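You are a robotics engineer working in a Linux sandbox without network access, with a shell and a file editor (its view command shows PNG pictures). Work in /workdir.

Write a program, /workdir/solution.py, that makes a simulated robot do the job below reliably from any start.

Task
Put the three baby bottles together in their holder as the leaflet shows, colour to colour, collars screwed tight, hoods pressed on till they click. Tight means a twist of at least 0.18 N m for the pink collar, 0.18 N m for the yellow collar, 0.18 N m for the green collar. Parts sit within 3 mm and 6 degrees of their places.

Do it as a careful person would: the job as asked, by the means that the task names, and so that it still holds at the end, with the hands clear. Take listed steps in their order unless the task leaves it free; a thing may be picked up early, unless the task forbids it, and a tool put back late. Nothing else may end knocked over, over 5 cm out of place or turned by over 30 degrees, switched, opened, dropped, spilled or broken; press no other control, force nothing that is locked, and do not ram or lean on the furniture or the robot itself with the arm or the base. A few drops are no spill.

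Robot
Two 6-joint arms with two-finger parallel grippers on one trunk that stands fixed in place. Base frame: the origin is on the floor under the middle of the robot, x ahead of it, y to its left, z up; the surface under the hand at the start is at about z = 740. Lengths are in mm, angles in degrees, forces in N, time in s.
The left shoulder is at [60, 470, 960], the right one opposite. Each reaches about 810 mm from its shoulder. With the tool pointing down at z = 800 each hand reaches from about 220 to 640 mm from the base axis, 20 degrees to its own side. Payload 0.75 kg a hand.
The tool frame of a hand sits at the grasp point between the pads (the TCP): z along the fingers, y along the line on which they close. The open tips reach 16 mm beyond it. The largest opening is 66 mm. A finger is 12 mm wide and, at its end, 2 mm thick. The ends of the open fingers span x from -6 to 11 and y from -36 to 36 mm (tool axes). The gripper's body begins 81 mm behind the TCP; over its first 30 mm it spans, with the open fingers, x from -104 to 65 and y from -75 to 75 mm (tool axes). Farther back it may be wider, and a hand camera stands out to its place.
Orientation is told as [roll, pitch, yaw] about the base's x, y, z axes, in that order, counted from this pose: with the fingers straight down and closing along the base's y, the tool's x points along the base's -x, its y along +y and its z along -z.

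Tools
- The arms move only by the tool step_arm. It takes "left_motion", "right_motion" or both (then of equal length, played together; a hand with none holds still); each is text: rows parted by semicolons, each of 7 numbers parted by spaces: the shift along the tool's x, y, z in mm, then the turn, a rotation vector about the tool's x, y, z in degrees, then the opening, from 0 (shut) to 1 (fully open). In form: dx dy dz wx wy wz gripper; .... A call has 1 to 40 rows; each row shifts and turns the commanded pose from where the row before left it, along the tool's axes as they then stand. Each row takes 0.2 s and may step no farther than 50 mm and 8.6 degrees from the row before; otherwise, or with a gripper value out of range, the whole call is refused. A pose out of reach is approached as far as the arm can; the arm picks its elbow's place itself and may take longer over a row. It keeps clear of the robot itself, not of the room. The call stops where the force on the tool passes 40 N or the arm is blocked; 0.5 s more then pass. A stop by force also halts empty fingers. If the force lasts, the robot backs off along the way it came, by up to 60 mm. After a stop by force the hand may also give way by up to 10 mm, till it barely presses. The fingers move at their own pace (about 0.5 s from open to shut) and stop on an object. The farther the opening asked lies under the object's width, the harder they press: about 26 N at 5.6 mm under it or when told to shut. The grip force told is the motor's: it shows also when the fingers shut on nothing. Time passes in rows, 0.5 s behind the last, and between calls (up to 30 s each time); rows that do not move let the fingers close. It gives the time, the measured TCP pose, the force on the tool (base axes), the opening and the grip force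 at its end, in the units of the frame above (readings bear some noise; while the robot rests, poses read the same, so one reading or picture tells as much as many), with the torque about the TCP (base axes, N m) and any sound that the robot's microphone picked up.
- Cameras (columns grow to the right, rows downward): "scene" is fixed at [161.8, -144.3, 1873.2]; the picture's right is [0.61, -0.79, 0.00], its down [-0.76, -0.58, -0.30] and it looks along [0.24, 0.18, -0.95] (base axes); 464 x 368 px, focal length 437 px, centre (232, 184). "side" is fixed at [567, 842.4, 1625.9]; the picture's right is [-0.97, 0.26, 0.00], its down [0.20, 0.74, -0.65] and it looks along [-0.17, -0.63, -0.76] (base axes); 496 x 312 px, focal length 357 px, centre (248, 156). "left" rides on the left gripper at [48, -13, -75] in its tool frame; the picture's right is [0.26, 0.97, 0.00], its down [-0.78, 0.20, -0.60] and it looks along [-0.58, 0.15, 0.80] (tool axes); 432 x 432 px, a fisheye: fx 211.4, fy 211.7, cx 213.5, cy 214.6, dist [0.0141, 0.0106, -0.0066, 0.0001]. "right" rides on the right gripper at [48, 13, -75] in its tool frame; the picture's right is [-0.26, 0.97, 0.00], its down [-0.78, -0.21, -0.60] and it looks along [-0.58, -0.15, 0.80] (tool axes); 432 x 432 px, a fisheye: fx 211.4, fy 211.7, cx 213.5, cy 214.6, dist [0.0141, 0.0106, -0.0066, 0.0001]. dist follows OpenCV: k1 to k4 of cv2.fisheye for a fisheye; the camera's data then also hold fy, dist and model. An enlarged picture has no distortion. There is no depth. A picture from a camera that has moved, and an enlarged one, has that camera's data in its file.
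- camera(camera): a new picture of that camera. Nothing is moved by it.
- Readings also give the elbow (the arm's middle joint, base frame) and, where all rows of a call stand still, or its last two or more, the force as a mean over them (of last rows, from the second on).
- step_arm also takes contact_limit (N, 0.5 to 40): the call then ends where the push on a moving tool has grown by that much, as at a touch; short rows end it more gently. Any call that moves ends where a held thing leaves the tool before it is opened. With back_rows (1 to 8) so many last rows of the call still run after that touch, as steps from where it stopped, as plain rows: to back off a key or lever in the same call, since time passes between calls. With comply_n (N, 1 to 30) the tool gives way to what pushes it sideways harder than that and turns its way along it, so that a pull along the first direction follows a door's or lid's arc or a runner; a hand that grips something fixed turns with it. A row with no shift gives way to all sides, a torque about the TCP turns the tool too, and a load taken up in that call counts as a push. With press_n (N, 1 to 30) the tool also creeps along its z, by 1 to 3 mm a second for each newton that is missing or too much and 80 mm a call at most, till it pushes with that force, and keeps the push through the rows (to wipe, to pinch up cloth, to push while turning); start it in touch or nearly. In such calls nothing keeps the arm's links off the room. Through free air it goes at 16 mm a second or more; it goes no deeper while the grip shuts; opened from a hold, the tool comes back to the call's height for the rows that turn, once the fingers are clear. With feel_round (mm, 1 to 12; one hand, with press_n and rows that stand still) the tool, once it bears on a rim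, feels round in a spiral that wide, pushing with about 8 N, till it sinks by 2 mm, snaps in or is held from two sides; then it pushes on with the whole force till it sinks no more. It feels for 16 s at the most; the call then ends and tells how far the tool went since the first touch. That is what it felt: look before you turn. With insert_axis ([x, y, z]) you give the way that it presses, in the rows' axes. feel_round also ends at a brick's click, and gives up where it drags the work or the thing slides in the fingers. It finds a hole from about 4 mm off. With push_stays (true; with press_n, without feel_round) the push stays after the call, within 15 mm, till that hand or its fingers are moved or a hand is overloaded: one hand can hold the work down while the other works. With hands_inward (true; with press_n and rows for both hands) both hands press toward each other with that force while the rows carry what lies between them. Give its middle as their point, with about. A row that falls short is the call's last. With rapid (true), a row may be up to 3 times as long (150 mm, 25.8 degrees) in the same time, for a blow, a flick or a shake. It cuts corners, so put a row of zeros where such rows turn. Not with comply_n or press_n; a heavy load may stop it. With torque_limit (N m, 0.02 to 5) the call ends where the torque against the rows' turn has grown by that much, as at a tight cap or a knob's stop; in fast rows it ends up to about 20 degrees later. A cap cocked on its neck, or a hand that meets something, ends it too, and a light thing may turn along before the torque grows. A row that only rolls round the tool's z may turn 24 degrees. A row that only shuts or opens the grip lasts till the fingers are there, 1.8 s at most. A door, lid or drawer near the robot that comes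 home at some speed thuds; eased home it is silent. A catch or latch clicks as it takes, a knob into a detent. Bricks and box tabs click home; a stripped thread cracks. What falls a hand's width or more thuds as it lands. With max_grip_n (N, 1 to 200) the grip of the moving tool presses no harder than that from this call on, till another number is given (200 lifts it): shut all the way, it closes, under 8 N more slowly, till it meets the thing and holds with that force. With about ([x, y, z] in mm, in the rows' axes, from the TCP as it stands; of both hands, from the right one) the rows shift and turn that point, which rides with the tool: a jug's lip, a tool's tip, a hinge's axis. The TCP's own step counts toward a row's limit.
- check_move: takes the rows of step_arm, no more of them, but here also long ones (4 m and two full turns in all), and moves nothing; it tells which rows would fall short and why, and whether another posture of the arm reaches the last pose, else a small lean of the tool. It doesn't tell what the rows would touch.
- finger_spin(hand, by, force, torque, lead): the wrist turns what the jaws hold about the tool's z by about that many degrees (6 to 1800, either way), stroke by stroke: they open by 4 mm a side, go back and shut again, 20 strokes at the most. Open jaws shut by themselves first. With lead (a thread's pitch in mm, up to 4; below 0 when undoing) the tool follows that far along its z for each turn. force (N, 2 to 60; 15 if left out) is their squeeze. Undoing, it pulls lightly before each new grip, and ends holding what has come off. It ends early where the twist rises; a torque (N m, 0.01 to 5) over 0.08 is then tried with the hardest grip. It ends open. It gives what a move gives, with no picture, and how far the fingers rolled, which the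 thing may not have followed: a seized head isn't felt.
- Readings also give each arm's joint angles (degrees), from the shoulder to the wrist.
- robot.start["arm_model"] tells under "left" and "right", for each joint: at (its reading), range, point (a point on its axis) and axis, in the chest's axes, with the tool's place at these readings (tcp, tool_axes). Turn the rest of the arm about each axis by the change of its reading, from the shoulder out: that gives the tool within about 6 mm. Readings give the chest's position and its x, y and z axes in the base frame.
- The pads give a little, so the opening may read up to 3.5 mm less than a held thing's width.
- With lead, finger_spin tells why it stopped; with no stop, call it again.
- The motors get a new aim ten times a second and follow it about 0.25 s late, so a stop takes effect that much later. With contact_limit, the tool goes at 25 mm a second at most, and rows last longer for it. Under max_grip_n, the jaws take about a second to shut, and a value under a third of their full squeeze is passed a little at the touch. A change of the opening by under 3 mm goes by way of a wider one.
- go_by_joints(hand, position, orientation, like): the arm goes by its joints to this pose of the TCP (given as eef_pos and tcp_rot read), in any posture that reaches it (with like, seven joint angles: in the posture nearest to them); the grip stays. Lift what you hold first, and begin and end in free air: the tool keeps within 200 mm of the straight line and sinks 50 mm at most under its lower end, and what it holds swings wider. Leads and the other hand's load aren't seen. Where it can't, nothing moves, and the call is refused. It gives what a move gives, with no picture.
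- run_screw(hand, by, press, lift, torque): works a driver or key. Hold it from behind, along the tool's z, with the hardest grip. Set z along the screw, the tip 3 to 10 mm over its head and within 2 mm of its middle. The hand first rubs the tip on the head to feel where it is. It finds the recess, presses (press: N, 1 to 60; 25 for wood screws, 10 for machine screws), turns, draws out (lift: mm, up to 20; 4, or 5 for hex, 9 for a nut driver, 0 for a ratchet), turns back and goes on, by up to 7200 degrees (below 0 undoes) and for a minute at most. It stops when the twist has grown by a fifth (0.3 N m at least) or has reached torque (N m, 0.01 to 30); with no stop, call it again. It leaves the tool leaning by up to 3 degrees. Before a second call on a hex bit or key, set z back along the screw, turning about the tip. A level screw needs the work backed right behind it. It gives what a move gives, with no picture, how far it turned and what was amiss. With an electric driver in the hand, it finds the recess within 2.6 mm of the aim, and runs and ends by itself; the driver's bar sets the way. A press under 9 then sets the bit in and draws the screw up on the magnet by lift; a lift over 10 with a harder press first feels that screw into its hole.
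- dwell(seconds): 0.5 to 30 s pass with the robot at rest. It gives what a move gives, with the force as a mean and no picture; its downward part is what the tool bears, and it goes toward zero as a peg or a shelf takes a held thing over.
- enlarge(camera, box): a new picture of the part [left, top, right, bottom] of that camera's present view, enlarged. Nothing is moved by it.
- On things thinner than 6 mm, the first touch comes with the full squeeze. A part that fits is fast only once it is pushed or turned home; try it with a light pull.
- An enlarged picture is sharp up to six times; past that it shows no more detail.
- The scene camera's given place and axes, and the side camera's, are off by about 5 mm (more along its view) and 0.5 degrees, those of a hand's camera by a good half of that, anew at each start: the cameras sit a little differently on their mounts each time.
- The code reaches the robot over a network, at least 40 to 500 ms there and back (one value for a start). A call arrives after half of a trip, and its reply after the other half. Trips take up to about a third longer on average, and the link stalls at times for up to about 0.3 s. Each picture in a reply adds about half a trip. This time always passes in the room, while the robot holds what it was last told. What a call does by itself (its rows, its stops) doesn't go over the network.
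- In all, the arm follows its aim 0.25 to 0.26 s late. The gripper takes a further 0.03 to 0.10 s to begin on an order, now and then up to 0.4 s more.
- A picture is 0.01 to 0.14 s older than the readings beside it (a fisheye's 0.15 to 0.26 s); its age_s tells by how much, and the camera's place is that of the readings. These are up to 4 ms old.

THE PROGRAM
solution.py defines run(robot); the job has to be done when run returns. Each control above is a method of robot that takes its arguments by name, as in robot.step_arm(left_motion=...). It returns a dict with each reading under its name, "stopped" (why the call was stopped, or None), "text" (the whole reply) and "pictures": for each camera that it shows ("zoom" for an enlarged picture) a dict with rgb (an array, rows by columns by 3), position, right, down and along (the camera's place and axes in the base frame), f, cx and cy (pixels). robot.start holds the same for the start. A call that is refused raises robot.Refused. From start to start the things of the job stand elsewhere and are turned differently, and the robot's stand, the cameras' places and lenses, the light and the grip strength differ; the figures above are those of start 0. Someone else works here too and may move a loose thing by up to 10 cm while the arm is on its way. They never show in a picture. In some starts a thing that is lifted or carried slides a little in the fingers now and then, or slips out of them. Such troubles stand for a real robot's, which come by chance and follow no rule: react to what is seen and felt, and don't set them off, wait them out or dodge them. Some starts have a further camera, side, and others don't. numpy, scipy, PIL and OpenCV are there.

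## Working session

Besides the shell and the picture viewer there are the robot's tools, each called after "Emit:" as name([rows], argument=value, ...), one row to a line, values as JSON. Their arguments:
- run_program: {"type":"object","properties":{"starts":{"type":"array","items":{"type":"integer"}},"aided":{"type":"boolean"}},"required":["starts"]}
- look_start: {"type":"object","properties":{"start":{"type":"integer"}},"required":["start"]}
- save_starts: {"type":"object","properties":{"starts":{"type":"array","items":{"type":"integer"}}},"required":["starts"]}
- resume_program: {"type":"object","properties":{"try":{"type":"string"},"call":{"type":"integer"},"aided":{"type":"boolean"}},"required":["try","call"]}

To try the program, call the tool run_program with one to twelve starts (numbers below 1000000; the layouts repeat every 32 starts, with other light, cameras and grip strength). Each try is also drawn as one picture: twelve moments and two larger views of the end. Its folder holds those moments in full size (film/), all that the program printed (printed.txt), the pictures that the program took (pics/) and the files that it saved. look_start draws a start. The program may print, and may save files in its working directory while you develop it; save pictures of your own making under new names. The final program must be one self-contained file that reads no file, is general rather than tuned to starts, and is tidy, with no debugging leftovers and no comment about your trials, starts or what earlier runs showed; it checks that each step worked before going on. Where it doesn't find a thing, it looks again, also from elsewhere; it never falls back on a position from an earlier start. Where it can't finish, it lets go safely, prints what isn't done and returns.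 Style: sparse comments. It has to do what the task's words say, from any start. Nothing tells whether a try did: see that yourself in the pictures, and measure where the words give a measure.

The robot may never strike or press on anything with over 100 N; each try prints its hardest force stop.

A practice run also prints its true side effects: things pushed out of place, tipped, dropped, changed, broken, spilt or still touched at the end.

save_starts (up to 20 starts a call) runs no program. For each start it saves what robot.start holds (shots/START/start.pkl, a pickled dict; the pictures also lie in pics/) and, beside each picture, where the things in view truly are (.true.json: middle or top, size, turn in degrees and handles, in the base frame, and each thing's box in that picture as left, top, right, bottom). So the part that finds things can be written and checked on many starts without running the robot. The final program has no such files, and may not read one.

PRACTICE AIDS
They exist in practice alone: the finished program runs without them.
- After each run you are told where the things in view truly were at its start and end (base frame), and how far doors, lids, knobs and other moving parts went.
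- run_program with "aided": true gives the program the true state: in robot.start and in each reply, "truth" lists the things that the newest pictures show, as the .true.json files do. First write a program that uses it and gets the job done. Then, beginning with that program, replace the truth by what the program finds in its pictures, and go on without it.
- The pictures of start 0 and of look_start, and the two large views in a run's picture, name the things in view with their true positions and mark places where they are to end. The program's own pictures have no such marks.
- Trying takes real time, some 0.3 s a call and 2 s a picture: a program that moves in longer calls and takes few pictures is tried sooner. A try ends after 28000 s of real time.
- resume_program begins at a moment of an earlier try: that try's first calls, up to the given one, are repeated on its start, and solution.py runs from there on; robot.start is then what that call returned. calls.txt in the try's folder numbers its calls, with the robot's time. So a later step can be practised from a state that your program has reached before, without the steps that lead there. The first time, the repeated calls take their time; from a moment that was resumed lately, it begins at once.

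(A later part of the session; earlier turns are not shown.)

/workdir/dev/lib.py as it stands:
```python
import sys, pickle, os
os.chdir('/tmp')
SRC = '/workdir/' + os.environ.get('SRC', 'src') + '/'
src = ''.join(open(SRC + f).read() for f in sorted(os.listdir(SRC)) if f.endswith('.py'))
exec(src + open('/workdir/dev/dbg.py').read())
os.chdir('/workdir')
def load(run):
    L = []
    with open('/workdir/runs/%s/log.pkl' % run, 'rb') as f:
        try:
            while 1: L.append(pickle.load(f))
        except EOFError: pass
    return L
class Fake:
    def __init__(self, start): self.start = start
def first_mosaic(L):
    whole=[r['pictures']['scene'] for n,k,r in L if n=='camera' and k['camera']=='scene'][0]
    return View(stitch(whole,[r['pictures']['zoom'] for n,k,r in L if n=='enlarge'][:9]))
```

Emit:
run_program(starts=[72,78,101,71,76,96,98,103,104,108,109,133], aided=true)

```text
start 72: the program ran to its end; ended at 1234 s after 584 calls; force stops 0; side effects: none; picture: runs/029_start72/film.png
truly, at the start (base frame, mm): bottle holder middle [503.0, 88.0, 759.0], turned -88.0 degrees; pink-banded feeding bottle middle [328.0, 406.0, 792.0], turned -90.0 degrees; vent tube middle [407.0, 400.0, 774.0], turned -81.0 degrees; teat middle [635.0, -170.0, 759.0], turned -99.0 degrees; yellow-banded feeding bottle middle [459.0, 543.0, 792.0], turned 31.0 degrees; vent tube middle [390.0, 183.0, 774.0], turned -69.0 degrees; teat middle [370.0, -10.0, 759.0], turned 71.0 degrees; green-banded feeding bottle middle [385.0, 264.0, 792.0], turned 84.0 degrees; vent tube middle [295.0, 299.0, 774.0], turned 112.0 degrees; teat middle [361.0, -120.0, 759.0], turned -136.0 degrees; pink collar middle [600.0, -256.0, 752.0], turned 32.0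 degrees; pink hood middle [369.0, -199.0, 764.0], turned 22.0 degrees; yellow collar middle [489.0, -220.0, 752.0], turned 2.0 degrees; yellow hood middle [446.0, -314.0, 764.0], turned -47.0 degrees; green collar middle [377.0, 102.0, 752.0], turned 77.0 degrees; green hood middle [492.0, -100.0, 764.0], turned 2.0 degrees
truly, at the end (base frame, mm): bottle holder middle [503.0, 88.0, 759.0], turned -88.0 degrees; pink-banded feeding bottle middle [500.0, 175.0, 804.0], turned -120.0 degrees; vent tube middle [500.0, 174.0, 834.0], turned -117.0 degrees; teat middle [505.0, 1.0, 883.0], turned -73.0 degrees; yellow-banded feeding bottle middle [502.0, 88.0, 804.0], turned -42.0 degrees; vent tube middle [504.0, 1.0, 834.0], turned -81.0 degrees; teat middle [502.0, 88.0, 883.0], turned 66.0 degrees; green-banded feeding bottle middle [504.0, 0.0, 804.0], turned 67.0 degrees; vent tube middle [502.0, 88.0, 834.0], turned 96.0 degrees; teat middle [499.0, 175.0, 883.0], turned -110.0 degrees; pink collar middle [500.0, 175.0, 857.0], turned -91.0 degrees; pink hood middle [500.0, 175.0, 887.0], turned 69.0 degrees; yellow collar middle [502.0, 88.0, 857.0], turned -135.0 degrees; yellow hood middle [502.0, 88.0, 887.0], turned -1.0 degrees; green collar middle [504.0, 0.0, 857.0], turned -123.0 degrees; green hood middle [504.0, 0.0, 887.0], turned 3.0 degrees
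Trying again: the bottle isn't where it was.
All three bottles are assembled.

start 78: the program ran to its end; ended at 1142 s after 554 calls; force stops 0; side effects: none; picture: runs/029_start78/film.png
truly, at the start (base frame, mm): bottle holder middle [465.0, 168.0, 759.0], turned -91.0 degrees; pink-banded feeding bottle middle [256.0, 256.0, 792.0], turned 96.0 degrees; vent tube middle [308.0, 142.0, 774.0], turned -61.0 degrees; teat middle [468.0, -65.0, 759.0], turned -89.0 degrees; yellow-banded feeding bottle middle [385.0, 515.0, 792.0], turned -26.0 degrees; vent tube middle [678.0, 475.0, 774.0], turned -63.0 degrees; teat middle [499.0, -141.0, 759.0], turned 122.0 degrees; green-banded feeding bottle middle [343.0, 421.0, 792.0], turned 6.0 degrees; vent tube middle [416.0, 366.0, 774.0], turned 10.0 degrees; teat middle [299.0, -207.0, 759.0], turned 122.0 degrees; pink collar middle [411.0, -203.0, 752.0], turned 133.0 degrees; pink hood middle [267.0, -45.0, 764.0], turned -84.0 degrees; yellow collar middle [350.0, 8.0, 752.0], turned -20.0 degrees; yellow hood middle [643.0, -226.0, 764.0], turned 124.0 degrees; green collar middle [586.0, 60.0, 752.0], turned -111.0 degrees; green hood middle [575.0, 233.0, 764.0], turned -55.0 degrees
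truly, at the end (base frame, mm): bottle holder middle [464.0, 168.0, 759.0], turned -91.0 degrees; pink-banded feeding bottle middle [466.0, 256.0, 804.0], turned 108.0 degrees; teat middle [463.0, 80.0, 883.0], turned -72.0 degrees; yellow-banded feeding bottle middle [464.0, 167.0, 804.0], turned -97.0 degrees; vent tube middle [463.0, 80.0, 834.0], turned -120.0 degrees; teat middle [464.0, 167.0, 883.0], turned 160.0 degrees; green-banded feeding bottle middle [463.0, 80.0, 804.0], turned -40.0 degrees; vent tube middle [466.0, 255.0, 834.0], turned -14.0 degrees; teat middle [466.0, 255.0, 883.0], turned 167.0 degrees; pink collar middle [466.0, 256.0, 857.0], turned 6.0 degrees; pink hood middle [466.0, 256.0, 887.0], turned -38.0 degrees; yellow collar middle [464.0, 167.0, 857.0], turned 156.0 degrees; yellow hood middle [464.0, 167.0, 887.0], turned -172.0 degrees; green collar middle [463.0, 80.0, 857.0], turned 48.0 degrees; green hood middle [463.0, 80.0, 887.0], turned -43.0 degrees
Trying again: the bottle slipped out of the fingers.
All three bottles are assembled.

start 101: the program ran to its end; ended at 1275 s after 588 calls; force stops 0; side effects: none; picture: runs/029_start101/film.png
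truly, at the start (base frame, mm): bottle holder middle [498.0, 133.0, 759.0], turned -73.0 degrees; pink-banded feeding bottle middle [316.0, 330.0, 792.0], turned -97.0 degrees; vent tube middle [283.0, 421.0, 774.0], turned -98.0 degrees; teat middle [363.0, 166.0, 759.0], turned -27.0 degrees; yellow-banded feeding bottle middle [376.0, 464.0, 792.0], turned -24.0 degrees; vent tube middle [440.0, 486.0, 753.0], turned 128.0 degrees; teat middle [568.0, -116.0, 759.0], turned 33.0 degrees; green-banded feeding bottle middle [325.0, 252.0, 792.0], turned 5.0 degrees; vent tube middle [461.0, 557.0, 774.0], turned 76.0 degrees; teat middle [284.0, -9.0, 759.0], turned -129.0 degrees; pink collar middle [299.0, -128.0, 752.0], turned -63.0 degrees; pink hood middle [343.0, -356.0, 764.0], turned -127.0 degrees; yellow collar middle [475.0, -122.0, 752.0], turned -80.0 degrees; yellow hood middle [530.0, -329.0, 764.0], turned 27.0 degrees; green collar middle [301.0, 70.0, 752.0], turned 113.0 degrees; green hood middle [380.0, -110.0, 764.0], turned 94.0 degrees
truly, at the end (base frame, mm): bottle holder middle [497.0, 134.0, 759.0], turned -73.0 degrees; pink-banded feeding bottle middle [471.0, 218.0, 804.0], turned -109.0 degrees; teat middle [497.0, 133.0, 883.0], turned -28.0 degrees; yellow-banded feeding bottle middle [497.0, 134.0, 804.0], turned -59.0 degrees; vent tube middle [522.0, 51.0, 834.0], turned 24.0 degrees; teat middle [523.0, 50.0, 883.0], turned 47.0 degrees; green-banded feeding bottle middle [523.0, 50.0, 804.0], turned -5.0 degrees; vent tube middle [497.0, 133.0, 834.0], turned 16.0 degrees; teat middle [471.0, 218.0, 883.0], turned -105.0 degrees; pink collar middle [471.0, 218.0, 857.0], turned 136.0 degrees; pink hood middle [471.0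, 218.0, 887.0], turned -68.0 degrees; yellow collar middle [497.0, 134.0, 857.0], turned 154.0 degrees; yellow hood middle [497.0, 134.0, 887.0], turned 110.0 degrees; green collar middle [523.0, 50.0, 857.0], turned -74.0 degrees; green hood middle [523.0, 50.0, 887.0], turned 107.0 degrees
Trying again: the bottle slipped out of the fingers.
Trying again: the teat has turned in the fingers.
All three bottles are assembled.

start 71: the program ran to its end; ended at 1441 s after 637 calls; force stops 0; side effects: none; picture: runs/029_start71/film.png
truly, at the start (base frame, mm): bottle holder middle [569.0, 149.0, 759.0], turned -118.0 degrees; pink-banded feeding bottle middle [453.0, 441.0, 792.0], turned -11.0 degrees; vent tube middle [306.0, 459.0, 774.0], turned -125.0 degrees; teat middle [434.0, -180.0, 759.0], turned -155.0 degrees; yellow-banded feeding bottle middle [367.0, 561.0, 792.0], turned -35.0 degrees; vent tube middle [424.0, 356.0, 774.0], turned 127.0 degrees; teat middle [621.0, -162.0, 759.0], turned 2.0 degrees; green-banded feeding bottle middle [340.0, 299.0, 792.0], turned -159.0 degrees; vent tube middle [680.0, 384.0, 774.0], turned -102.0 degrees; teat middle [361.0, -52.0, 759.0], turned 11.0 degrees; pink collar middle [433.0, -353.0, 752.0], turned 157.0 degrees; pink hood middle [301.0, -275.0, 764.0], turned 100.0 degrees; yellow collar middle [346.0, 201.0, 752.0], turned 138.0 degrees; yellow hood middle [645.0, -271.0, 764.0], turned 152.0 degrees; green collar middle [476.0, -74.0, 752.0], turned 42.0 degrees; green hood middle [581.0, -61.0, 764.0], turned -162.0 degrees
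truly, at the end (base frame, mm): bottle holder middle [568.0, 150.0, 759.0], turned -118.0 degrees; pink-banded feeding bottle middle [609.0, 229.0, 804.0], turned -58.0 degrees; vent tube middle [567.0, 151.0, 834.0], turned 61.0 degrees; teat middle [609.0, 228.0, 883.0], turned -118.0 degrees; yellow-banded feeding bottle middle [567.0, 150.0, 804.0], turned -99.0 degrees; vent tube middle [609.0, 228.0, 834.0], turned 108.0 degrees; teat middle [526.0, 73.0, 883.0], turned 62.0 degrees; green-banded feeding bottle middle [526.0, 73.0, 804.0], turned -148.0 degrees; vent tube middle [526.0, 73.0, 834.0], turned -128.0 degrees; pink collar middle [609.0, 229.0, 857.0], turned 33.0 degrees; pink hood middle [609.0, 229.0, 887.0], turned 160.0 degrees; yellow collar middle [567.0, 150.0, 857.0], turned -55.0 degrees; yellow hood middle [567.0, 150.0, 887.0], turned -102.0 degrees; green collar middle [526.0, 73.0, 857.0], turned -121.0 degrees; green hood middle [526.0, 73.0, 887.0], turned -148.0 degrees
All three bottles are assembled.

start 76: the program ran to its end; ended at 1168 s after 556 calls; force stops 0; side effects: none; picture: runs/029_start76/film.png
truly, at the start (base frame, mm): bottle holder middle [563.0, 222.0, 759.0], turned -86.0 degrees; pink-banded feeding bottle middle [514.0, 678.0, 792.0], turned -102.0 degrees; vent tube middle [331.0, 552.0, 774.0], turned 9.0 degrees; teat middle [397.0, -186.0, 759.0], turned -10.0 degrees; yellow-banded feeding bottle middle [445.0, 587.0, 792.0], turned -102.0 degrees; vent tube middle [358.0, 376.0, 774.0], turned -159.0 degrees; teat middle [383.0, 263.0, 759.0], turned -54.0 degrees; green-banded feeding bottle middle [447.0, 397.0, 792.0], turned 67.0 degrees; vent tube middle [370.0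, 443.0, 774.0], turned -10.0 degrees; teat middle [292.0, -92.0, 759.0], turned -77.0 degrees; pink collar middle [530.0, -222.0, 752.0], turned 13.0 degrees; pink hood middle [404.0, -60.0, 764.0], turned -94.0 degrees; yellow collar middle [412.0, 25.0, 752.0], turned -133.0 degrees; yellow hood middle [567.0, -93.0, 764.0], turned -28.0 degrees; green collar middle [305.0, 8.0, 752.0], turned 67.0 degrees; green hood middle [535.0, 0.0, 764.0], turned 49.0 degrees
truly, at the end (base frame, mm): bottle holder middle [562.0, 222.0, 759.0], turned -86.0 degrees; pink-banded feeding bottle middle [557.0, 310.0, 804.0], turned -152.0 degrees; vent tube middle [568.0, 135.0, 834.0], turned 167.0 degrees; teat middle [563.0, 223.0, 883.0], turned 38.0 degrees; yellow-banded feeding bottle middle [562.0, 222.0, 804.0], turned -146.0 degrees; vent tube middle [563.0, 223.0, 834.0], turned -168.0 degrees; green-banded feeding bottle middle [569.0, 134.0, 804.0], turned 36.0 degrees; vent tube middle [557.0, 309.0, 834.0], turned -70.0 degrees; teat middle [569.0, 135.0, 883.0], turned -42.0 degrees; pink collar middle [557.0, 310.0, 857.0], turned -125.0 degrees; pink hood middle [557.0, 310.0, 887.0], turned -10.0 degrees; yellow collar middle [562.0, 222.0, 857.0], turned 67.0 degrees; yellow hood middle [562.0, 222.0, 887.0], turned 19.0 degrees; green collar middle [569.0, 134.0, 857.0], turned -102.0 degrees; green hood middle [569.0, 134.0, 887.0], turned 21.0 degrees
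All three bottles are assembled.

start 96: the program ran to its end; ended at 979 s after 462 calls; force stops 0; side effects: none; picture: runs/029_start96/film.png
truly, at the start (base frame, mm): bottle holder middle [290.0, 150.0, 759.0], turned -86.0 degrees; pink-banded feeding bottle middle [544.0, 249.0, 792.0], turned 57.0 degrees; vent tube middle [719.0, 346.0, 774.0], turned 12.0 degrees; teat middle [557.0, -60.0, 759.0], turned 161.0 degrees; yellow-banded feeding bottle middle [354.0, 559.0, 792.0], turned -54.0 degrees; vent tube middle [431.0, 180.0, 774.0], turned 90.0 degrees; teat middle [495.0, 117.0, 759.0], turned 63.0 degrees; green-banded feeding bottle middle [494.0, 21.0, 792.0], turned -52.0 degrees; vent tube middle [325.0, 345.0, 774.0], turned 135.0 degrees; teat middle [607.0, -209.0, 759.0], turned -33.0 degrees; pink collar middle [404.0, -144.0, 752.0], turned -14.0 degrees; pink hood middle [387.0, -267.0, 764.0], turned 19.0 degrees; yellow collar middle [399.0, -16.0, 752.0], turned -175.0 degrees; yellow hood middle [706.0, -258.0, 764.0], turned -162.0 degrees; green collar middle [289.0, -302.0, 752.0], turned -8.0 degrees; green hood middle [593.0, 152.0, 764.0], turned -95.0 degrees
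truly, at the end (base frame, mm): bottle holder middle [290.0, 150.0, 759.0], turned -86.0 degrees; pink-banded feeding bottle middle [282.0, 237.0, 804.0], turned -5.0 degrees; vent tube middle [297.0, 63.0, 834.0], turned -143.0 degrees; teat middle [289.0, 151.0, 883.0], turned -180.0 degrees; yellow-banded feeding bottle middle [289.0, 151.0, 804.0], turned -141.0 degrees; vent tube middle [283.0, 238.0, 834.0], turned 41.0 degrees; teat middle [282.0, 238.0, 883.0], turned 9.0 degrees; green-banded feeding bottle middle [297.0, 62.0, 804.0], turned -67.0 degrees; vent tube middle [289.0, 151.0, 834.0], turned 84.0 degrees; teat middle [297.0, 63.0, 883.0], turned 0.0 degrees; pink collar middle [282.0, 237.0, 857.0], turned 140.0 degrees; pink hood middle [282.0, 237.0, 887.0], turned 44.0 degrees; yellow collar middle [289.0, 151.0, 857.0], turned -5.0 degrees; yellow hood middle [289.0, 151.0, 887.0], turned -115.0 degrees; green collar middle [297.0, 62.0, 857.0], turned 123.0 degrees; green hood middle [297.0, 62.0, 887.0], turned -119.0 degrees
All three bottles are assembled.

start 98: the program ran to its end; ended at 1113 s after 541 calls; force stops 0; side effects: none; picture: runs/029_start98/film.png
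truly, at the start (base frame, mm): bottle holder middle [418.0, 162.0, 759.0], turned 159.0 degrees; pink-banded feeding bottle middle [375.0, 423.0, 792.0], turned -3.0 degrees; vent tube middle [480.0, 635.0, 774.0], turned -142.0 degrees; teat middle [415.0, -154.0, 759.0], turned -54.0 degrees; yellow-banded feeding bottle middle [482.0, 450.0, 792.0], turned 98.0 degrees; vent tube middle [411.0, 532.0, 774.0], turned 157.0 degrees; teat middle [511.0, -236.0, 759.0], turned -143.0 degrees; green-banded feeding bottle middle [629.0, 287.0, 792.0], turned 25.0 degrees; vent tube middle [709.0, 566.0, 774.0], turned 3.0 degrees; teat middle [596.0, -99.0, 759.0], turned -18.0 degrees; pink collar middle [511.0, 9.0, 752.0], turned -121.0 degrees; pink hood middle [688.0, -192.0, 764.0], turned 62.0 degrees; yellow collar middle [363.0, -269.0, 752.0], turned 58.0 degrees; yellow hood middle [635.0, -21.0, 764.0], turned 7.0 degrees; green collar middle [486.0, -77.0, 752.0], turned 176.0 degrees; green hood middle [618.0, 181.0, 764.0], turned -94.0 degrees
truly, at the end (base frame, mm): bottle holder middle [417.0, 162.0, 759.0], turned 159.0 degrees; pink-banded feeding bottle middle [500.0, 129.0, 804.0], turned -40.0 degrees; vent tube middle [417.0, 163.0, 834.0], turned 153.0 degrees; teat middle [417.0, 163.0, 883.0], turned -11.0 degrees; yellow-banded feeding bottle middle [417.0, 163.0, 804.0], turned 58.0 degrees; vent tube middle [335.0, 195.0, 834.0], turned 90.0 degrees; teat middle [499.0, 129.0, 883.0], turned -80.0 degrees; green-banded feeding bottle middle [335.0, 195.0, 804.0], turned -51.0 degrees; vent tube middle [500.0, 129.0, 834.0], turned -72.0 degrees; teat middle [336.0, 196.0, 883.0], turned -1.0 degrees; pink collar middle [500.0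, 129.0, 857.0], turned 44.0 degrees; pink hood middle [500.0, 129.0, 887.0], turned 122.0 degrees; yellow collar middle [417.0, 163.0, 857.0], turned -73.0 degrees; yellow hood middle [417.0, 163.0, 887.0], turned 31.0 degrees; green hood middle [335.0, 195.0, 887.0], turned -129.0 degrees
All three bottles are assembled.

start 103: the program ran to its end; ended at 1350 s after 715 calls; force stops 0; side effects: none; picture: runs/029_start103/film.png
truly, at the start (base frame, mm): bottle holder middle [569.0, 149.0, 759.0], turned -118.0 degrees; pink-banded feeding bottle middle [453.0, 441.0, 792.0], turned -11.0 degrees; vent tube middle [306.0, 459.0, 774.0], turned -125.0 degrees; teat middle [434.0, -180.0, 759.0], turned -155.0 degrees; yellow-banded feeding bottle middle [367.0, 561.0, 792.0], turned -35.0 degrees; vent tube middle [424.0, 356.0, 774.0], turned 127.0 degrees; teat middle [621.0, -162.0, 759.0], turned 2.0 degrees; green-banded feeding bottle middle [340.0, 299.0, 792.0], turned -159.0 degrees; vent tube middle [680.0, 384.0, 774.0], turned -102.0 degrees; teat middle [361.0, -52.0, 759.0], turned 11.0 degrees; pink collar middle [433.0, -353.0, 752.0], turned 157.0 degrees; pink hood middle [301.0, -275.0, 764.0], turned 100.0 degrees; yellow collar middle [346.0, 201.0, 752.0], turned 138.0 degrees; yellow hood middle [645.0, -271.0, 764.0], turned 152.0 degrees; green collar middle [476.0, -74.0, 752.0], turned 42.0 degrees; green hood middle [581.0, -61.0, 764.0], turned -162.0 degrees
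truly, at the end (base frame, mm): bottle holder middle [569.0, 150.0, 759.0], turned -117.0 degrees; pink-banded feeding bottle middle [608.0, 227.0, 804.0], turned -58.0 degrees; vent tube middle [608.0, 228.0, 834.0], turned -141.0 degrees; teat middle [608.0, 227.0, 883.0], turned -90.0 degrees; yellow-banded feeding bottle middle [569.0, 149.0, 804.0], turned -102.0 degrees; vent tube middle [569.0, 149.0, 834.0], turned 95.0 degrees; teat middle [529.0, 70.0, 883.0], turned 52.0 degrees; green-banded feeding bottle middle [529.0, 70.0, 804.0], turned -166.0 degrees; vent tube middle [529.0, 70.0, 834.0], turned -136.0 degrees; teat middle [569.0, 149.0, 883.0], turned 25.0 degrees; pink collar middle [608.0, 227.0, 857.0], turned 39.0 degrees; pink hood middle [608.0, 227.0, 887.0], turned 160.0 degrees; yellow collar middle [569.0, 149.0, 857.0], turned -55.0 degrees; yellow hood middle [569.0, 149.0, 887.0], turned -101.0 degrees; green collar middle [529.0, 70.0, 857.0], turned -120.0 degrees; green hood middle [529.0, 70.0, 887.0], turned -139.0 degrees
Planning anew: the bottle has moved.
Trying again: the teat doesn't sit right.
Trying again: the grip on the yellow collar is wrong.
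All three bottles are assembled.

start 104: the program ran to its end; ended at 1277 s after 589 calls; force stops 0; side effects: none; picture: runs/029_start104/film.png
truly, at the start (base frame, mm): bottle holder middle [503.0, 88.0, 759.0], turned -88.0 degrees; pink-banded feeding bottle middle [328.0, 406.0, 792.0], turned -90.0 degrees; vent tube middle [407.0, 400.0, 774.0], turned -81.0 degrees; teat middle [635.0, -170.0, 759.0], turned -99.0 degrees; yellow-banded feeding bottle middle [459.0, 543.0, 792.0], turned 31.0 degrees; vent tube middle [390.0, 183.0, 774.0], turned -69.0 degrees; teat middle [370.0, -10.0, 759.0], turned 71.0 degrees; green-banded feeding bottle middle [385.0, 264.0, 792.0], turned 84.0 degrees; vent tube middle [295.0, 299.0, 774.0], turned 112.0 degrees; teat middle [361.0, -120.0, 759.0], turned -136.0 degrees; pink collar middle [600.0, -256.0, 752.0], turned 32.0 degrees; pink hood middle [369.0, -199.0, 764.0], turned 22.0 degrees; yellow collar middle [489.0, -220.0, 752.0], turned 2.0 degrees; yellow hood middle [446.0, -314.0, 764.0], turned -47.0 degrees; green collar middle [377.0, 102.0, 752.0], turned 77.0 degrees; green hood middle [492.0, -100.0, 764.0], turned 2.0 degrees
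truly, at the end (base frame, mm): bottle holder middle [502.0, 88.0, 759.0], turned -88.0 degrees; pink-banded feeding bottle middle [499.0, 176.0, 804.0], turned -122.0 degrees; vent tube middle [499.0, 175.0, 834.0], turned -115.0 degrees; teat middle [505.0, 0.0, 883.0], turned -88.0 degrees; yellow-banded feeding bottle middle [502.0, 88.0, 804.0], turned -22.0 degrees; vent tube middle [505.0, 0.0, 834.0], turned -95.0 degrees; teat middle [503.0, 87.0, 883.0], turned 88.0 degrees; green-banded feeding bottle middle [505.0, 0.0, 804.0], turned 58.0 degrees; vent tube middle [503.0, 87.0, 834.0], turned 105.0 degrees; teat middle [499.0, 176.0, 883.0], turned -111.0 degrees; pink collar middle [499.0, 176.0, 857.0], turned -103.0 degrees; pink hood middle [499.0, 176.0, 887.0], turned 69.0 degrees; yellow collar middle [502.0, 88.0, 857.0], turned -139.0 degrees; yellow hood middle [502.0, 88.0, 887.0], turned 0.0 degrees; green collar middle [505.0, 0.0, 857.0], turned -135.0 degrees; green hood middle [505.0, 0.0, 887.0], turned 1.0 degrees
Trying again: the yellow collar has turned in the fingers.
All three bottles are assembled.

start 108: the program ran to its end; ended at 1176 s after 604 calls; force stops 0; side effects: none; picture: runs/029_start108/film.png
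truly, at the start (base frame, mm): bottle holder middle [563.0, 222.0, 759.0], turned -86.0 degrees; pink-banded feeding bottle middle [514.0, 678.0, 792.0], turned -102.0 degrees; vent tube middle [331.0, 552.0, 774.0], turned 9.0 degrees; teat middle [397.0, -186.0, 759.0], turned -10.0 degrees; yellow-banded feeding bottle middle [445.0, 587.0, 792.0], turned -102.0 degrees; vent tube middle [358.0, 376.0, 774.0], turned -159.0 degrees; teat middle [383.0, 263.0, 759.0], turned -54.0 degrees; green-banded feeding bottle middle [447.0, 397.0, 792.0], turned 67.0 degrees; vent tube middle [370.0, 443.0, 774.0], turned -10.0 degrees; teat middle [292.0, -92.0, 759.0], turned -77.0 degrees; pink collar middle [530.0, -222.0, 752.0], turned 13.0 degrees; pink hood middle [404.0, -60.0, 764.0], turned -94.0 degrees; yellow collar middle [412.0, 25.0, 752.0], turned -133.0 degrees; yellow hood middle [567.0, -93.0, 764.0], turned -28.0 degrees; green collar middle [305.0, 8.0, 752.0], turned 67.0 degrees; green hood middle [535.0, 0.0, 764.0], turned 49.0 degrees
truly, at the end (base frame, mm): bottle holder middle [560.0, 223.0, 759.0], turned -88.0 degrees; pink-banded feeding bottle middle [557.0, 310.0, 804.0], turned -169.0 degrees; vent tube middle [559.0, 222.0, 834.0], turned -31.0 degrees; teat middle [565.0, 135.0, 883.0], turned 40.0 degrees; yellow-banded feeding bottle middle [560.0, 222.0, 804.0], turned -141.0 degrees; vent tube middle [565.0, 135.0, 834.0], turned -167.0 degrees; teat middle [557.0, 310.0, 883.0], turned -61.0 degrees; green-banded feeding bottle middle [564.0, 135.0, 804.0], turned 36.0 degrees; vent tube middle [557.0, 310.0, 834.0], turned -87.0 degrees; teat middle [559.0, 222.0, 883.0], turned -32.0 degrees; pink collar middle [557.0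, 310.0, 857.0], turned -132.0 degrees; pink hood middle [557.0, 310.0, 887.0], turned -72.0 degrees; yellow collar middle [560.0, 222.0, 857.0], turned 48.0 degrees; yellow hood middle [560.0, 222.0, 887.0], turned 19.0 degrees; green collar middle [564.0, 135.0, 857.0], turned -99.0 degrees; green hood middle [564.0, 135.0, 887.0], turned 23.0 degrees
Planning anew: the teat has moved.
Planning anew: the teat has moved.
Trying again: the green collar has turned in the fingers.
Trying again: the yellow collar has turned in the fingers.
All three bottles are assembled.

start 109: the program ran to its end; ended at 1082 s after 529 calls; force stops 0; side effects: none; picture: runs/029_start109/film.png
truly, at the start (base frame, mm): bottle holder middle [422.0, 144.0, 759.0], turned -89.0 degrees; pink-banded feeding bottle middle [439.0, 481.0, 792.0], turned 109.0 degrees; vent tube middle [326.0, 462.0, 774.0], turned 156.0 degrees; teat middle [299.0, -105.0, 759.0], turned 50.0 degrees; yellow-banded feeding bottle middle [342.0, 369.0, 792.0], turned -145.0 degrees; vent tube middle [599.0, 448.0, 753.0], turned -80.0 degrees; teat middle [371.0, -41.0, 759.0], turned 86.0 degrees; green-banded feeding bottle middle [529.0, 212.0, 792.0], turned 79.0 degrees; vent tube middle [450.0, 381.0, 774.0], turned -69.0 degrees; teat middle [477.0, -66.0, 759.0], turned 109.0 degrees; pink collar middle [448.0, -265.0, 752.0], turned -108.0 degrees; pink hood middle [513.0, -173.0, 764.0], turned 159.0 degrees; yellow collar middle [300.0, 11.0, 752.0], turned -12.0 degrees; yellow hood middle [625.0, -320.0, 764.0], turned 23.0 degrees; green collar middle [407.0, -173.0, 752.0], turned 80.0 degrees; green hood middle [678.0, -180.0, 764.0], turned -77.0 degrees
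truly, at the end (base frame, mm): bottle holder middle [422.0, 145.0, 759.0], turned -89.0 degrees; pink-banded feeding bottle middle [421.0, 232.0, 804.0], turned -15.0 degrees; vent tube middle [421.0, 232.0, 834.0], turned 31.0 degrees; teat middle [422.0, 145.0, 883.0], turned 36.0 degrees; yellow-banded feeding bottle middle [421.0, 145.0, 804.0], turned 161.0 degrees; vent tube middle [424.0, 57.0, 834.0], turned -114.0 degrees; teat middle [421.0, 232.0, 883.0], turned -28.0 degrees; green-banded feeding bottle middle [424.0, 57.0, 804.0], turned 77.0 degrees; vent tube middle [422.0, 145.0, 834.0], turned -137.0 degrees; teat middle [424.0, 57.0, 883.0], turned 120.0 degrees; pink collar middle [421.0, 232.0, 857.0], turned 44.0 degrees; pink hood middle [421.0, 232.0, 887.0], turned -141.0 degrees; yellow collar middle [421.0, 145.0, 857.0], turned 143.0 degrees; yellow hood middle [421.0, 145.0, 887.0], turned 95.0 degrees; green collar middle [424.0, 57.0, 857.0], turned -82.0 degrees; green hood middle [424.0, 57.0, 887.0], turned -55.0 degrees
All three bottles are assembled.

start 133: the program ran to its end; ended at 1178 s after 607 calls; force stops 0; side effects: none; picture: runs/029_start133/film.png
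truly, at the start (base frame, mm): bottle holder middle [498.0, 134.0, 759.0], turned -73.0 degrees; pink-banded feeding bottle middle [316.0, 330.0, 792.0], turned -97.0 degrees; vent tube middle [283.0, 421.0, 774.0], turned -98.0 degrees; teat middle [363.0, 166.0, 759.0], turned -27.0 degrees; yellow-banded feeding bottle middle [376.0, 464.0, 792.0], turned -23.0 degrees; vent tube middle [440.0, 486.0, 753.0], turned 128.0 degrees; teat middle [568.0, -116.0, 759.0], turned 33.0 degrees; green-banded feeding bottle middle [325.0, 253.0, 792.0], turned 5.0 degrees; vent tube middle [461.0, 557.0, 774.0], turned 76.0 degrees; teat middle [284.0, -9.0, 759.0], turned -129.0 degrees; pink collar middle [299.0, -127.0, 752.0], turned -63.0 degrees; pink hood middle [343.0, -356.0, 764.0], turned -127.0 degrees; yellow collar middle [475.0, -121.0, 752.0], turned -80.0 degrees; yellow hood middle [530.0, -329.0, 764.0], turned 27.0 degrees; green collar middle [301.0, 70.0, 752.0], turned 113.0 degrees; green hood middle [380.0, -110.0, 764.0], turned 94.0 degrees
truly, at the end (base frame, mm): bottle holder middle [497.0, 134.0, 759.0], turned -73.0 degrees; pink-banded feeding bottle middle [471.0, 218.0, 804.0], turned -103.0 degrees; vent tube middle [471.0, 218.0, 834.0], turned -128.0 degrees; teat middle [497.0, 134.0, 883.0], turned -22.0 degrees; yellow-banded feeding bottle middle [497.0, 134.0, 804.0], turned -52.0 degrees; vent tube middle [524.0, 49.0, 834.0], turned 44.0 degrees; teat middle [524.0, 49.0, 883.0], turned 71.0 degrees; green-banded feeding bottle middle [524.0, 50.0, 804.0], turned -4.0 degrees; vent tube middle [498.0, 134.0, 834.0], turned 22.0 degrees; teat middle [472.0, 218.0, 883.0], turned -98.0 degrees; pink collar middle [471.0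, 218.0, 857.0], turned 142.0 degrees; pink hood middle [471.0, 218.0, 887.0], turned -66.0 degrees; yellow collar middle [497.0, 134.0, 857.0], turned 146.0 degrees; yellow hood middle [497.0, 134.0, 887.0], turned 110.0 degrees; green collar middle [524.0, 50.0, 857.0], turned -72.0 degrees; green hood middle [524.0, 50.0, 887.0], turned 106.0 degrees
Planning anew: the bottle has moved.
All three bottles are assembled.
```

```bash
cd /workdir; export OMP_NUM_THREADS=1 OPENBLAS_NUM_THREADS=1; cat dev/tr.sh; for s in 78 101; do echo == $s; n=$(grep -n TROUBLE runs/029_start$s/trace.txt | head -1 | cut -d: -f1); sed -n "$((n-14)),$((n+22))p" runs/029_start$s/trace.txt | cut -c1-210; done
```

```text
#!/bin/bash
# tr.sh run [pattern]: condensed trace
grep -E "${2:-TAKE|PUT|STROKE|grip|down|inspect|twist|pressed|TROUBLE|CHANGED|lost|>>|held}" /workdir/runs/$1/trace.txt | sed -E 's/ +/ /g; s/\[ /[/g; s/ \]/]/g' | cut -c1-${3:-170}
== 78
[18] seen 0.34 True  t:80  t:59  t:83 pc:76 yc:88 gc:84 ph:98 yh:95
[21] fingers left 0.82 [-0.4  1.5  3.8 -0.1  0.1  0.1]
[21] seen 5.34 True pr:92 yr:92 gr:85  b:100  b:100  v:69  v:67  v:90 yc:71 gc:77 ph:95 yh:73 gh:94
[23] seen 0.53 True yr:78 gr:77  b:85  b:94  v:72  t:87  t:82 pc:81 yc:66 gc:78 ph:96 yh:81 gh:95
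[25] seen 0.39 True pr:89 yr:90 gr:87  b:77  b:94  v:81  v:64  t:88  t:81 pc:75 yc:68 gc:82 yh:85 gh:100
[27] seen 0.33 True pr:90 yr:84  b:87  b:84  v:81  v:86
[27] seen 0.5 True pr:86 yr:96 gr:78  b:93  b:91  b:88  v:81  v:80  v:75  t:77  t:73  t:73 pc:77 yc:76 gc:75 ph:100 yh:83 gh:100
[27] TAKE bottle [344.4 422.  739.9] 0 left tilt 6 way 348 cost 0.1
[29] seen 0.28 True  b:89  b:94  b:100  v:81  v:84 gh:94
[29] confirm 0.89 0.90 [-0.   0.   0.2] 0
[32] seen 0.27 True  v:80  b:87  b:93  v:77
[32] confirm 0.88 0.88 [ 0.  0. -0.] 0
[33] settled 1 [0.2 0.3 0.1] 0.3
[34] grip 37.1 [-0.5  1.  -0.6] bot(342 420 740 y5 t0)
[35] TROUBLE the bottle slipped out of the fingers
[48] seen 0.5 True pr:84 yr:97 gr:78  b:91  b:87  v:81  v:81  v:75  t:77  t:73  t:73 pc:77 yc:79 gc:75 ph:100 yh:84 gh:100
[48] found bottle [344.7 421.1 740.1] 0
[48] seen 0.5 True pr:84 yr:97 gr:78  b:93  b:91  b:87  v:81  v:81  v:76  t:77  t:73  t:73 pc:77 yc:79 gc:75 ph:100 yh:84 gh:100
[50] seen 0.27 True  b:89  b:92  b:88  v:81  v:82  v:86
[50] TAKE bottle [344.7 421.1 740.4] 0 left tilt 6 way 348 cost 0.1
[52] seen 0.26 True  b:90  b:93  b:100  v:79  v:81 gh:100
[52] confirm 0.90 0.90 [ 0.  -0.   0.1] 0
[55] seen 0.26 True  v:80  b:88  b:92  v:80
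[55] confirm 0.89 0.89 [ 0.   0.  -0.1] 0
[56] settled 1 [-0.6 -0.2  0.5] 0.4
[57] grip 36.7 [-0.3 -0.5 -1. ] bot(342 420 740 y3 t0)
[58] PUT bottle [466.1  81.7 752. ] tilt 6 way 312 cost 0.3
[60] held 0.90 0.90 [-0.2  0.1 -0.1] [-0.4 -0.2 -0. ] [0. 0. 0.] [-0.  0. -0.]
[60] seen 0.27 True pr:82 yr:80 gr:87  t:89 yc:71 yh:77 gh:98
[62] held 0.91 0.91 [-0.1  0.1 -0. ] [0.1 0.1 0. ] [0. 0. 0.] [-0.  0.  0.]
[62] seen 0.26 True pr:87 yr:82 gr:96  t:87 yc:73 yh:89 gh:100
[62] settled 0 [ 0.3 -0.5 -0.7] 0.3
[65] down [-0.5 -0.6 -0.4] [ 2.7 -1.9  9.2] 
[69] seen 0.26 True pr:83 yr:83 gr:86  b:88  t:87 yc:73 gc:74 yh:82 gh:97
[69] inspect bottle 0.87 [-0.9 -0.2  0.5] 0.5 0.87 bot(463 80 752 y-33 t0)
[69] TAKE bottle [258.2 256.4 740.2] 0 left tilt 0 way 312 cost 0.0
[71] seen 0.24 True pr:88 yr:87 gr:89  b:71  b:91  b:89  v:86  v:80  t:90  t:86 pc:69 yc:59 gc:79 yh:95
== 101
[28] seen 0.29 True pr:93 yr:86  b:91  b:87  v:70  v:81  v:75
[28] seen 0.5 True pr:93 yr:94 gr:59  b:89  b:86  b:80  v:80  v:74  v:76  t:73  t:73  t:71 pc:79 yc:84 gc:69 ph:97 yh:100 gh:100
[30] seen 0.23 True pr:80 yr:70 gr:72  b:90  v:86  v:94  v:74  t:72
[32] seen 0.22 True  b:31  b:89  v:77  v:74  v:79
[32] examined vent 0.75 [441.  490.4 752.9] 74 26 tub(440 486 718 y128 t75)
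[32] TAKE bottle [376.  468.2 740.5] 0 left tilt 6 way 348 cost 0.1
[34] seen 0.17 True  b:83  b:100  b:87  v:77  v:6
[34] confirm 0.84 0.84 [-0.2 -0.   0.4] 0
[37] seen 0.16 True  v:28  b:84  b:92  v:100
[37] confirm 0.85 0.85 [-0.1  0.   0.1] 0
[37] settled 0 [0.2 0.3 0.1] 0.1
[38] grip 37.1 [-0.6  0.2 -0.7] bot(376 464 740 y-24 t0)
[39] PUT bottle [495.8 137.3 752. ] tilt 6 way 324 cost 0.3
[40]   >> step_arm stopped in row 7 (left hand): the held thing left the tool; the commanded pose is now the measured one
[40] TROUBLE the bottle slipped out of the fingers
[53] seen 0.5 True pr:94 yr:95 gr:60  b:85  b:81  v:80  v:74  v:0  t:74  t:71  t:70 pc:80 yc:87 gc:69 ph:97 yh:100 gh:100
[53] found bottle [372.7 466.6 740. ] 0
[53] found vent [489.7 493.3 744.5] 75
[53] seen 0.5 True pr:94 yr:95 gr:59  b:89  b:85  b:81  v:80  v:74  v:79  t:74  t:71  t:70 pc:80 yc:87 gc:70 ph:97 yh:100 gh:100
[55] seen 0.15 True  v:90  b:59  v:92
[57] seen 0.16 True pr:68 yr:76 gr:71  v:83  v:86  t:82 yc:52
[57] examined vent 0.87 [511.5 518.2 752.8] 75 48 tub(511 513 719 y131 t75)
[57] TAKE bottle [372.4 466.7 740. ] 0 left tilt 6 way 348 cost 0.1
[59] seen 0.13 True  b:83  b:86  b:85  v:79  v:87  t:83
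[59] confirm 0.84 0.85 [-0.2 -0.1  0.6] 0
[62] seen 0.12 True  v:89  b:85  b:93  v:85
[62] confirm 0.85 0.85 [-0.1 -0.   0.1] 0
[62] settled 0 [-0.3  0.2  0.1] 0.3
[63] grip 36.9 [ 0.3 -0.  -0.8] bot(373 462 740 y-27 t0)
[64] PUT bottle [494.9 137.1 752. ] tilt 6 way 324 cost 0.3
[66] held 0.74 0.74 [0.2 0.2 0.2] [-0.  -0.4 -0. ] [0. 0. 0.] [-0.  0. -0.]
[66] seen 0.13 True pr:91 yr:97 gr:81 yc:74 gh:96
[68] held 0.73 0.73 [ 0.3 -0.   0.1] [-0.  -0.3 -0. ] [0. 0. 0.] [-0.  0. -0.]
[68] seen 0.13 True pr:93 yr:96 gr:77 yc:87 gh:100
[68] settled 0 [0.2 0.1 0.3] 0.3
[71] down [0.9 0.1 0.1] [-0.1 -0.4 12.2] 
[75] seen 0.12 True pr:95 yr:91 gr:64  b:85 yc:72 gh:94
```

```bash
cd /workdir; export OMP_NUM_THREADS=1 OPENBLAS_NUM_THREADS=1; cat dev/truth.py; cat dev/drift.py; python3 dev/drift.py 029_start72 029_start104 029_start71 029_start103 029_start108 029_start133 2>&1 | cut -c1-250 | tail -40
```

```text
exec(open('/workdir/dev/lib.py').read())
run=sys.argv[1]; L=load(run); pat=sys.argv[2].split(',')
for i in range(int(sys.argv[3]),int(sys.argv[4])+1):
    n,k,r=L[i]
    side=[s for s in('left','right') if s+'_motion' in k]
    s=''
    if side: side=side[0]; s='%s rows%d w%.1f F%s %s'%(side[0],k[side+'_motion'].count(';')+1,r[side+'_width'],np.round(r[side+'_contact_force']),(r['stopped'] or '')[:40])+str(r.get('heard') or '')
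    near=np.array(sys.argv[5:7],float)
    print(i,n[:4],s,*['%s(%s t%.1f y%.0f)'%(t['name'].split()[-1][:3],' '.join('%.1f'%x for x in [*t['centre'][:2],t['foot_top_z'][0]]),t['tilt'],t['yaw']) for t in r.get('truth') or [] if any(p in t['name'] for p in pat) and norm(np.array(t['centre'][:2])-near)<float(sys.argv[7])])
exec(open('/workdir/dev/lib.py').read())
import re,glob
rows=[]
for run in sys.argv[1:]:
    L=load(run); w=World(Fake(L[0][2]))
    def col(i,near):
        for j in range(i,i-12,-1):
            for t in L[j][2].get('truth') or []:
                if 'collar' in t['name'] and norm(np.array(t['centre'][:2])-near)<30: return np.r_[t['centre'][:2],t['foot_top_z'][0]]
    for l in open('runs/%s/trace.txt'%run):
        m=re.match(r'\[(\d+)\] +(.*)',l)
        if not m: continue
        n,l=int(m[1]),m[2]; v=[float(x) for x in re.findall(r'-?\d+\.?\d*',l)]
        if l.startswith('STROKE'): st=v; arm=w.arms['right' in l]; xy=np.array(st[:2]); rad=heading(bearing(np.array(st[:3])-arm.shoulder)); M=np.array([rad,np.cross(UP,rad),UP])
        def tip(i):
            arm.read(L[i][2]); p,R=arm.forward(arm.q); return p+R@[3,0,15]
        if l.startswith('collar grip'): p0,c0,q0=tip(n),col(n,xy),arm.q; k=0; cum=0
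        if l.startswith('pressed'):
            cum+=v[0]; rows.append([st[3],k,v[0],cum,*(M@(tip(n)-p0)),*(M@(col(n,xy)-c0)),*(M@v[1:4]),*(arm.q-q0)[[1,2,4]]]); k+=1
        if l.startswith('twist'): k=10+k*0; 
R=np.array(rows); np.set_printoptions(precision=1,suppress=True,linewidth=200)
print('tilt k push cum | read r t z | true r t z | F r t z | dq2 dq3 dq5')
for lo,hi in((0,1),(1,13),(13,20),(20,70)):
    for k in (0,1,2,10,11,12):
        s=(R[:,0]>=lo)&(R[:,0]<hi)&(R[:,1]==k)
        if s.any(): print(s.sum(),R[s].mean(0),'sd',R[s].std(0)[[4,7]])
tilt k push cum | read r t z | true r t z | F r t z | dq2 dq3 dq5
2 [ 0.   0.  10.  10.  -0.8  0.2 -0.6 -0.5 -0.3  0.   3.8  0.2 17.   0.   0.1  0.1] sd [0.8 0.8]
2 [ 0.   1.  18.8 28.8 -1.3  0.2 -1.8 -1.4 -0.7  0.   2.  -0.1 24.1  0.   0.3 -0.1] sd [0.7 0.8]
2 [ 0.   2.  21.9 50.7 -1.8  0.1 -2.9 -1.7 -0.3  0.  -0.2  0.2 26.2  0.1  0.5 -0.2] sd [0.8 1. ]
2 [ 0.  10.  10.  72.5 -2.3 -0.  -2.5 -2.1 -0.6  0.  -2.3  0.4  6.3  0.1  0.3 -0. ] sd [0.9 1.5]
2 [ 0.  11.  20.  92.5 -2.3  0.1 -2.7 -2.1 -0.6  0.  -1.5  0.5 17.8  0.1  0.4 -0.1] sd [1.  1.5]
2 [  0.   12.   28.2 120.7  -2.4   0.2  -2.8  -2.1  -0.6   0.   -1.7   0.7  25.2   0.1   0.4  -0.1] sd [0.9 1.5]
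4 [ 7.5  0.  10.  10.  -0.1  0.1 -0.3 -0.2 -0.1  0.   2.7  0.3 15.3 -0.1  0.2 -0.2] sd [0.1 0.4]
4 [ 7.5  1.  19.9 29.9 -1.7  0.4 -2.1 -1.4  0.2  0.   3.6  0.3 21.8  0.1  0.3  0.1] sd [0.7 0.9]
4 [ 7.5  2.  24.8 54.7 -1.6  0.4 -2.7 -1.4 -0.1  0.   4.5  0.4 27.6  0.1  0.3 -0.1] sd [0.5 0.5]
4 [ 7.5 10.  10.  64.7 -0.6 -0.  -3.2 -0.5 -0.1  0.   5.7  0.1 10.1 -0.4  1.4 -1.7] sd [0.4 0.3]
4 [ 7.5 11.  20.  84.7 -1.4 -0.1 -3.1 -0.9 -0.   0.   5.4 -0.1 18.4 -0.6  1.6 -1.7] sd [0.5 0.3]
4 [  7.5  12.   27.7 112.4  -2.1   0.1  -3.1  -1.6  -0.2  -0.2   3.1   0.3  25.2  -0.6   1.6  -1.6] sd [0.7 0.6]
10 [18.   0.  10.  10.  -0.9 -0.1 -0.5 -0.5 -0.4 -0.2 -0.7  0.3 14.4  0.1 -0.1  0.4] sd [0.5 0.7]
10 [18.   1.  19.9 29.9 -2.   0.1 -1.  -1.5 -0.3 -0.3  7.2 -0.4 24.4 -0.   0.1  0.4] sd [0.6 0.8]
9 [18.   2.  22.9 52.7 -2.6 -0.1 -1.4 -2.  -0.5 -0.2  7.2 -0.2 27.2 -0.   0.3  0.4] sd [0.8 0.8]
10 [18.  10.  10.  70.4 -2.  -0.4 -2.6 -1.1 -0.4 -0.3  1.2 -0.   9.7 -2.7  5.3 -5.4] sd [0.9 0.9]
10 [18.  11.  20.  90.4 -3.3 -0.4 -2.6 -2.4 -0.5 -0.7  3.1 -0.2 19.8 -2.7  5.3 -5. ] sd [0.7 0.7]
10 [ 18.   12.   26.6 116.9  -4.2  -0.4  -2.5  -3.   -0.6  -0.8   7.   -0.2  27.7  -2.7   5.3  -4.7] sd [0.7 0.8]
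2 [27.   0.  10.  10.  -1.9 -1.4 -1.8 -2.1 -0.7 -2.  -5.4  0.3 13.4  0.4 -0.5  0.9] sd [0.1 0. ]
2 [27.   1.  20.  30.  -3.5 -1.1 -2.  -2.8 -0.7 -2.   2.4  0.1 24.1  0.2 -0.2  1.1] sd [0.1 0. ]
2 [27.   2.  23.1 53.1 -3.9 -1.4 -1.8 -3.2 -1.1 -2.   2.1  0.2 26.6  0.1  0.1  1.1] sd [0.2 0.4]
2 [ 27.   10.   10.   75.5  -1.   -2.9  -1.1  -2.1  -0.7  -2.5   9.4   0.2  11.2  -7.4  14.4 -14. ] sd [0.7 1.4]
2 [ 27.   11.   20.   95.5  -4.5  -3.1  -0.7  -5.3  -0.3  -2.5   6.8   0.1  21.8  -7.6  14.5 -13.1] sd [1.3 1.8]
2 [ 27.   12.   25.  120.5  -5.6  -2.9  -0.4  -6.   -0.4  -3.    5.1   0.2  27.1  -7.6  14.4 -12.6] sd [0.8 1.1]
```

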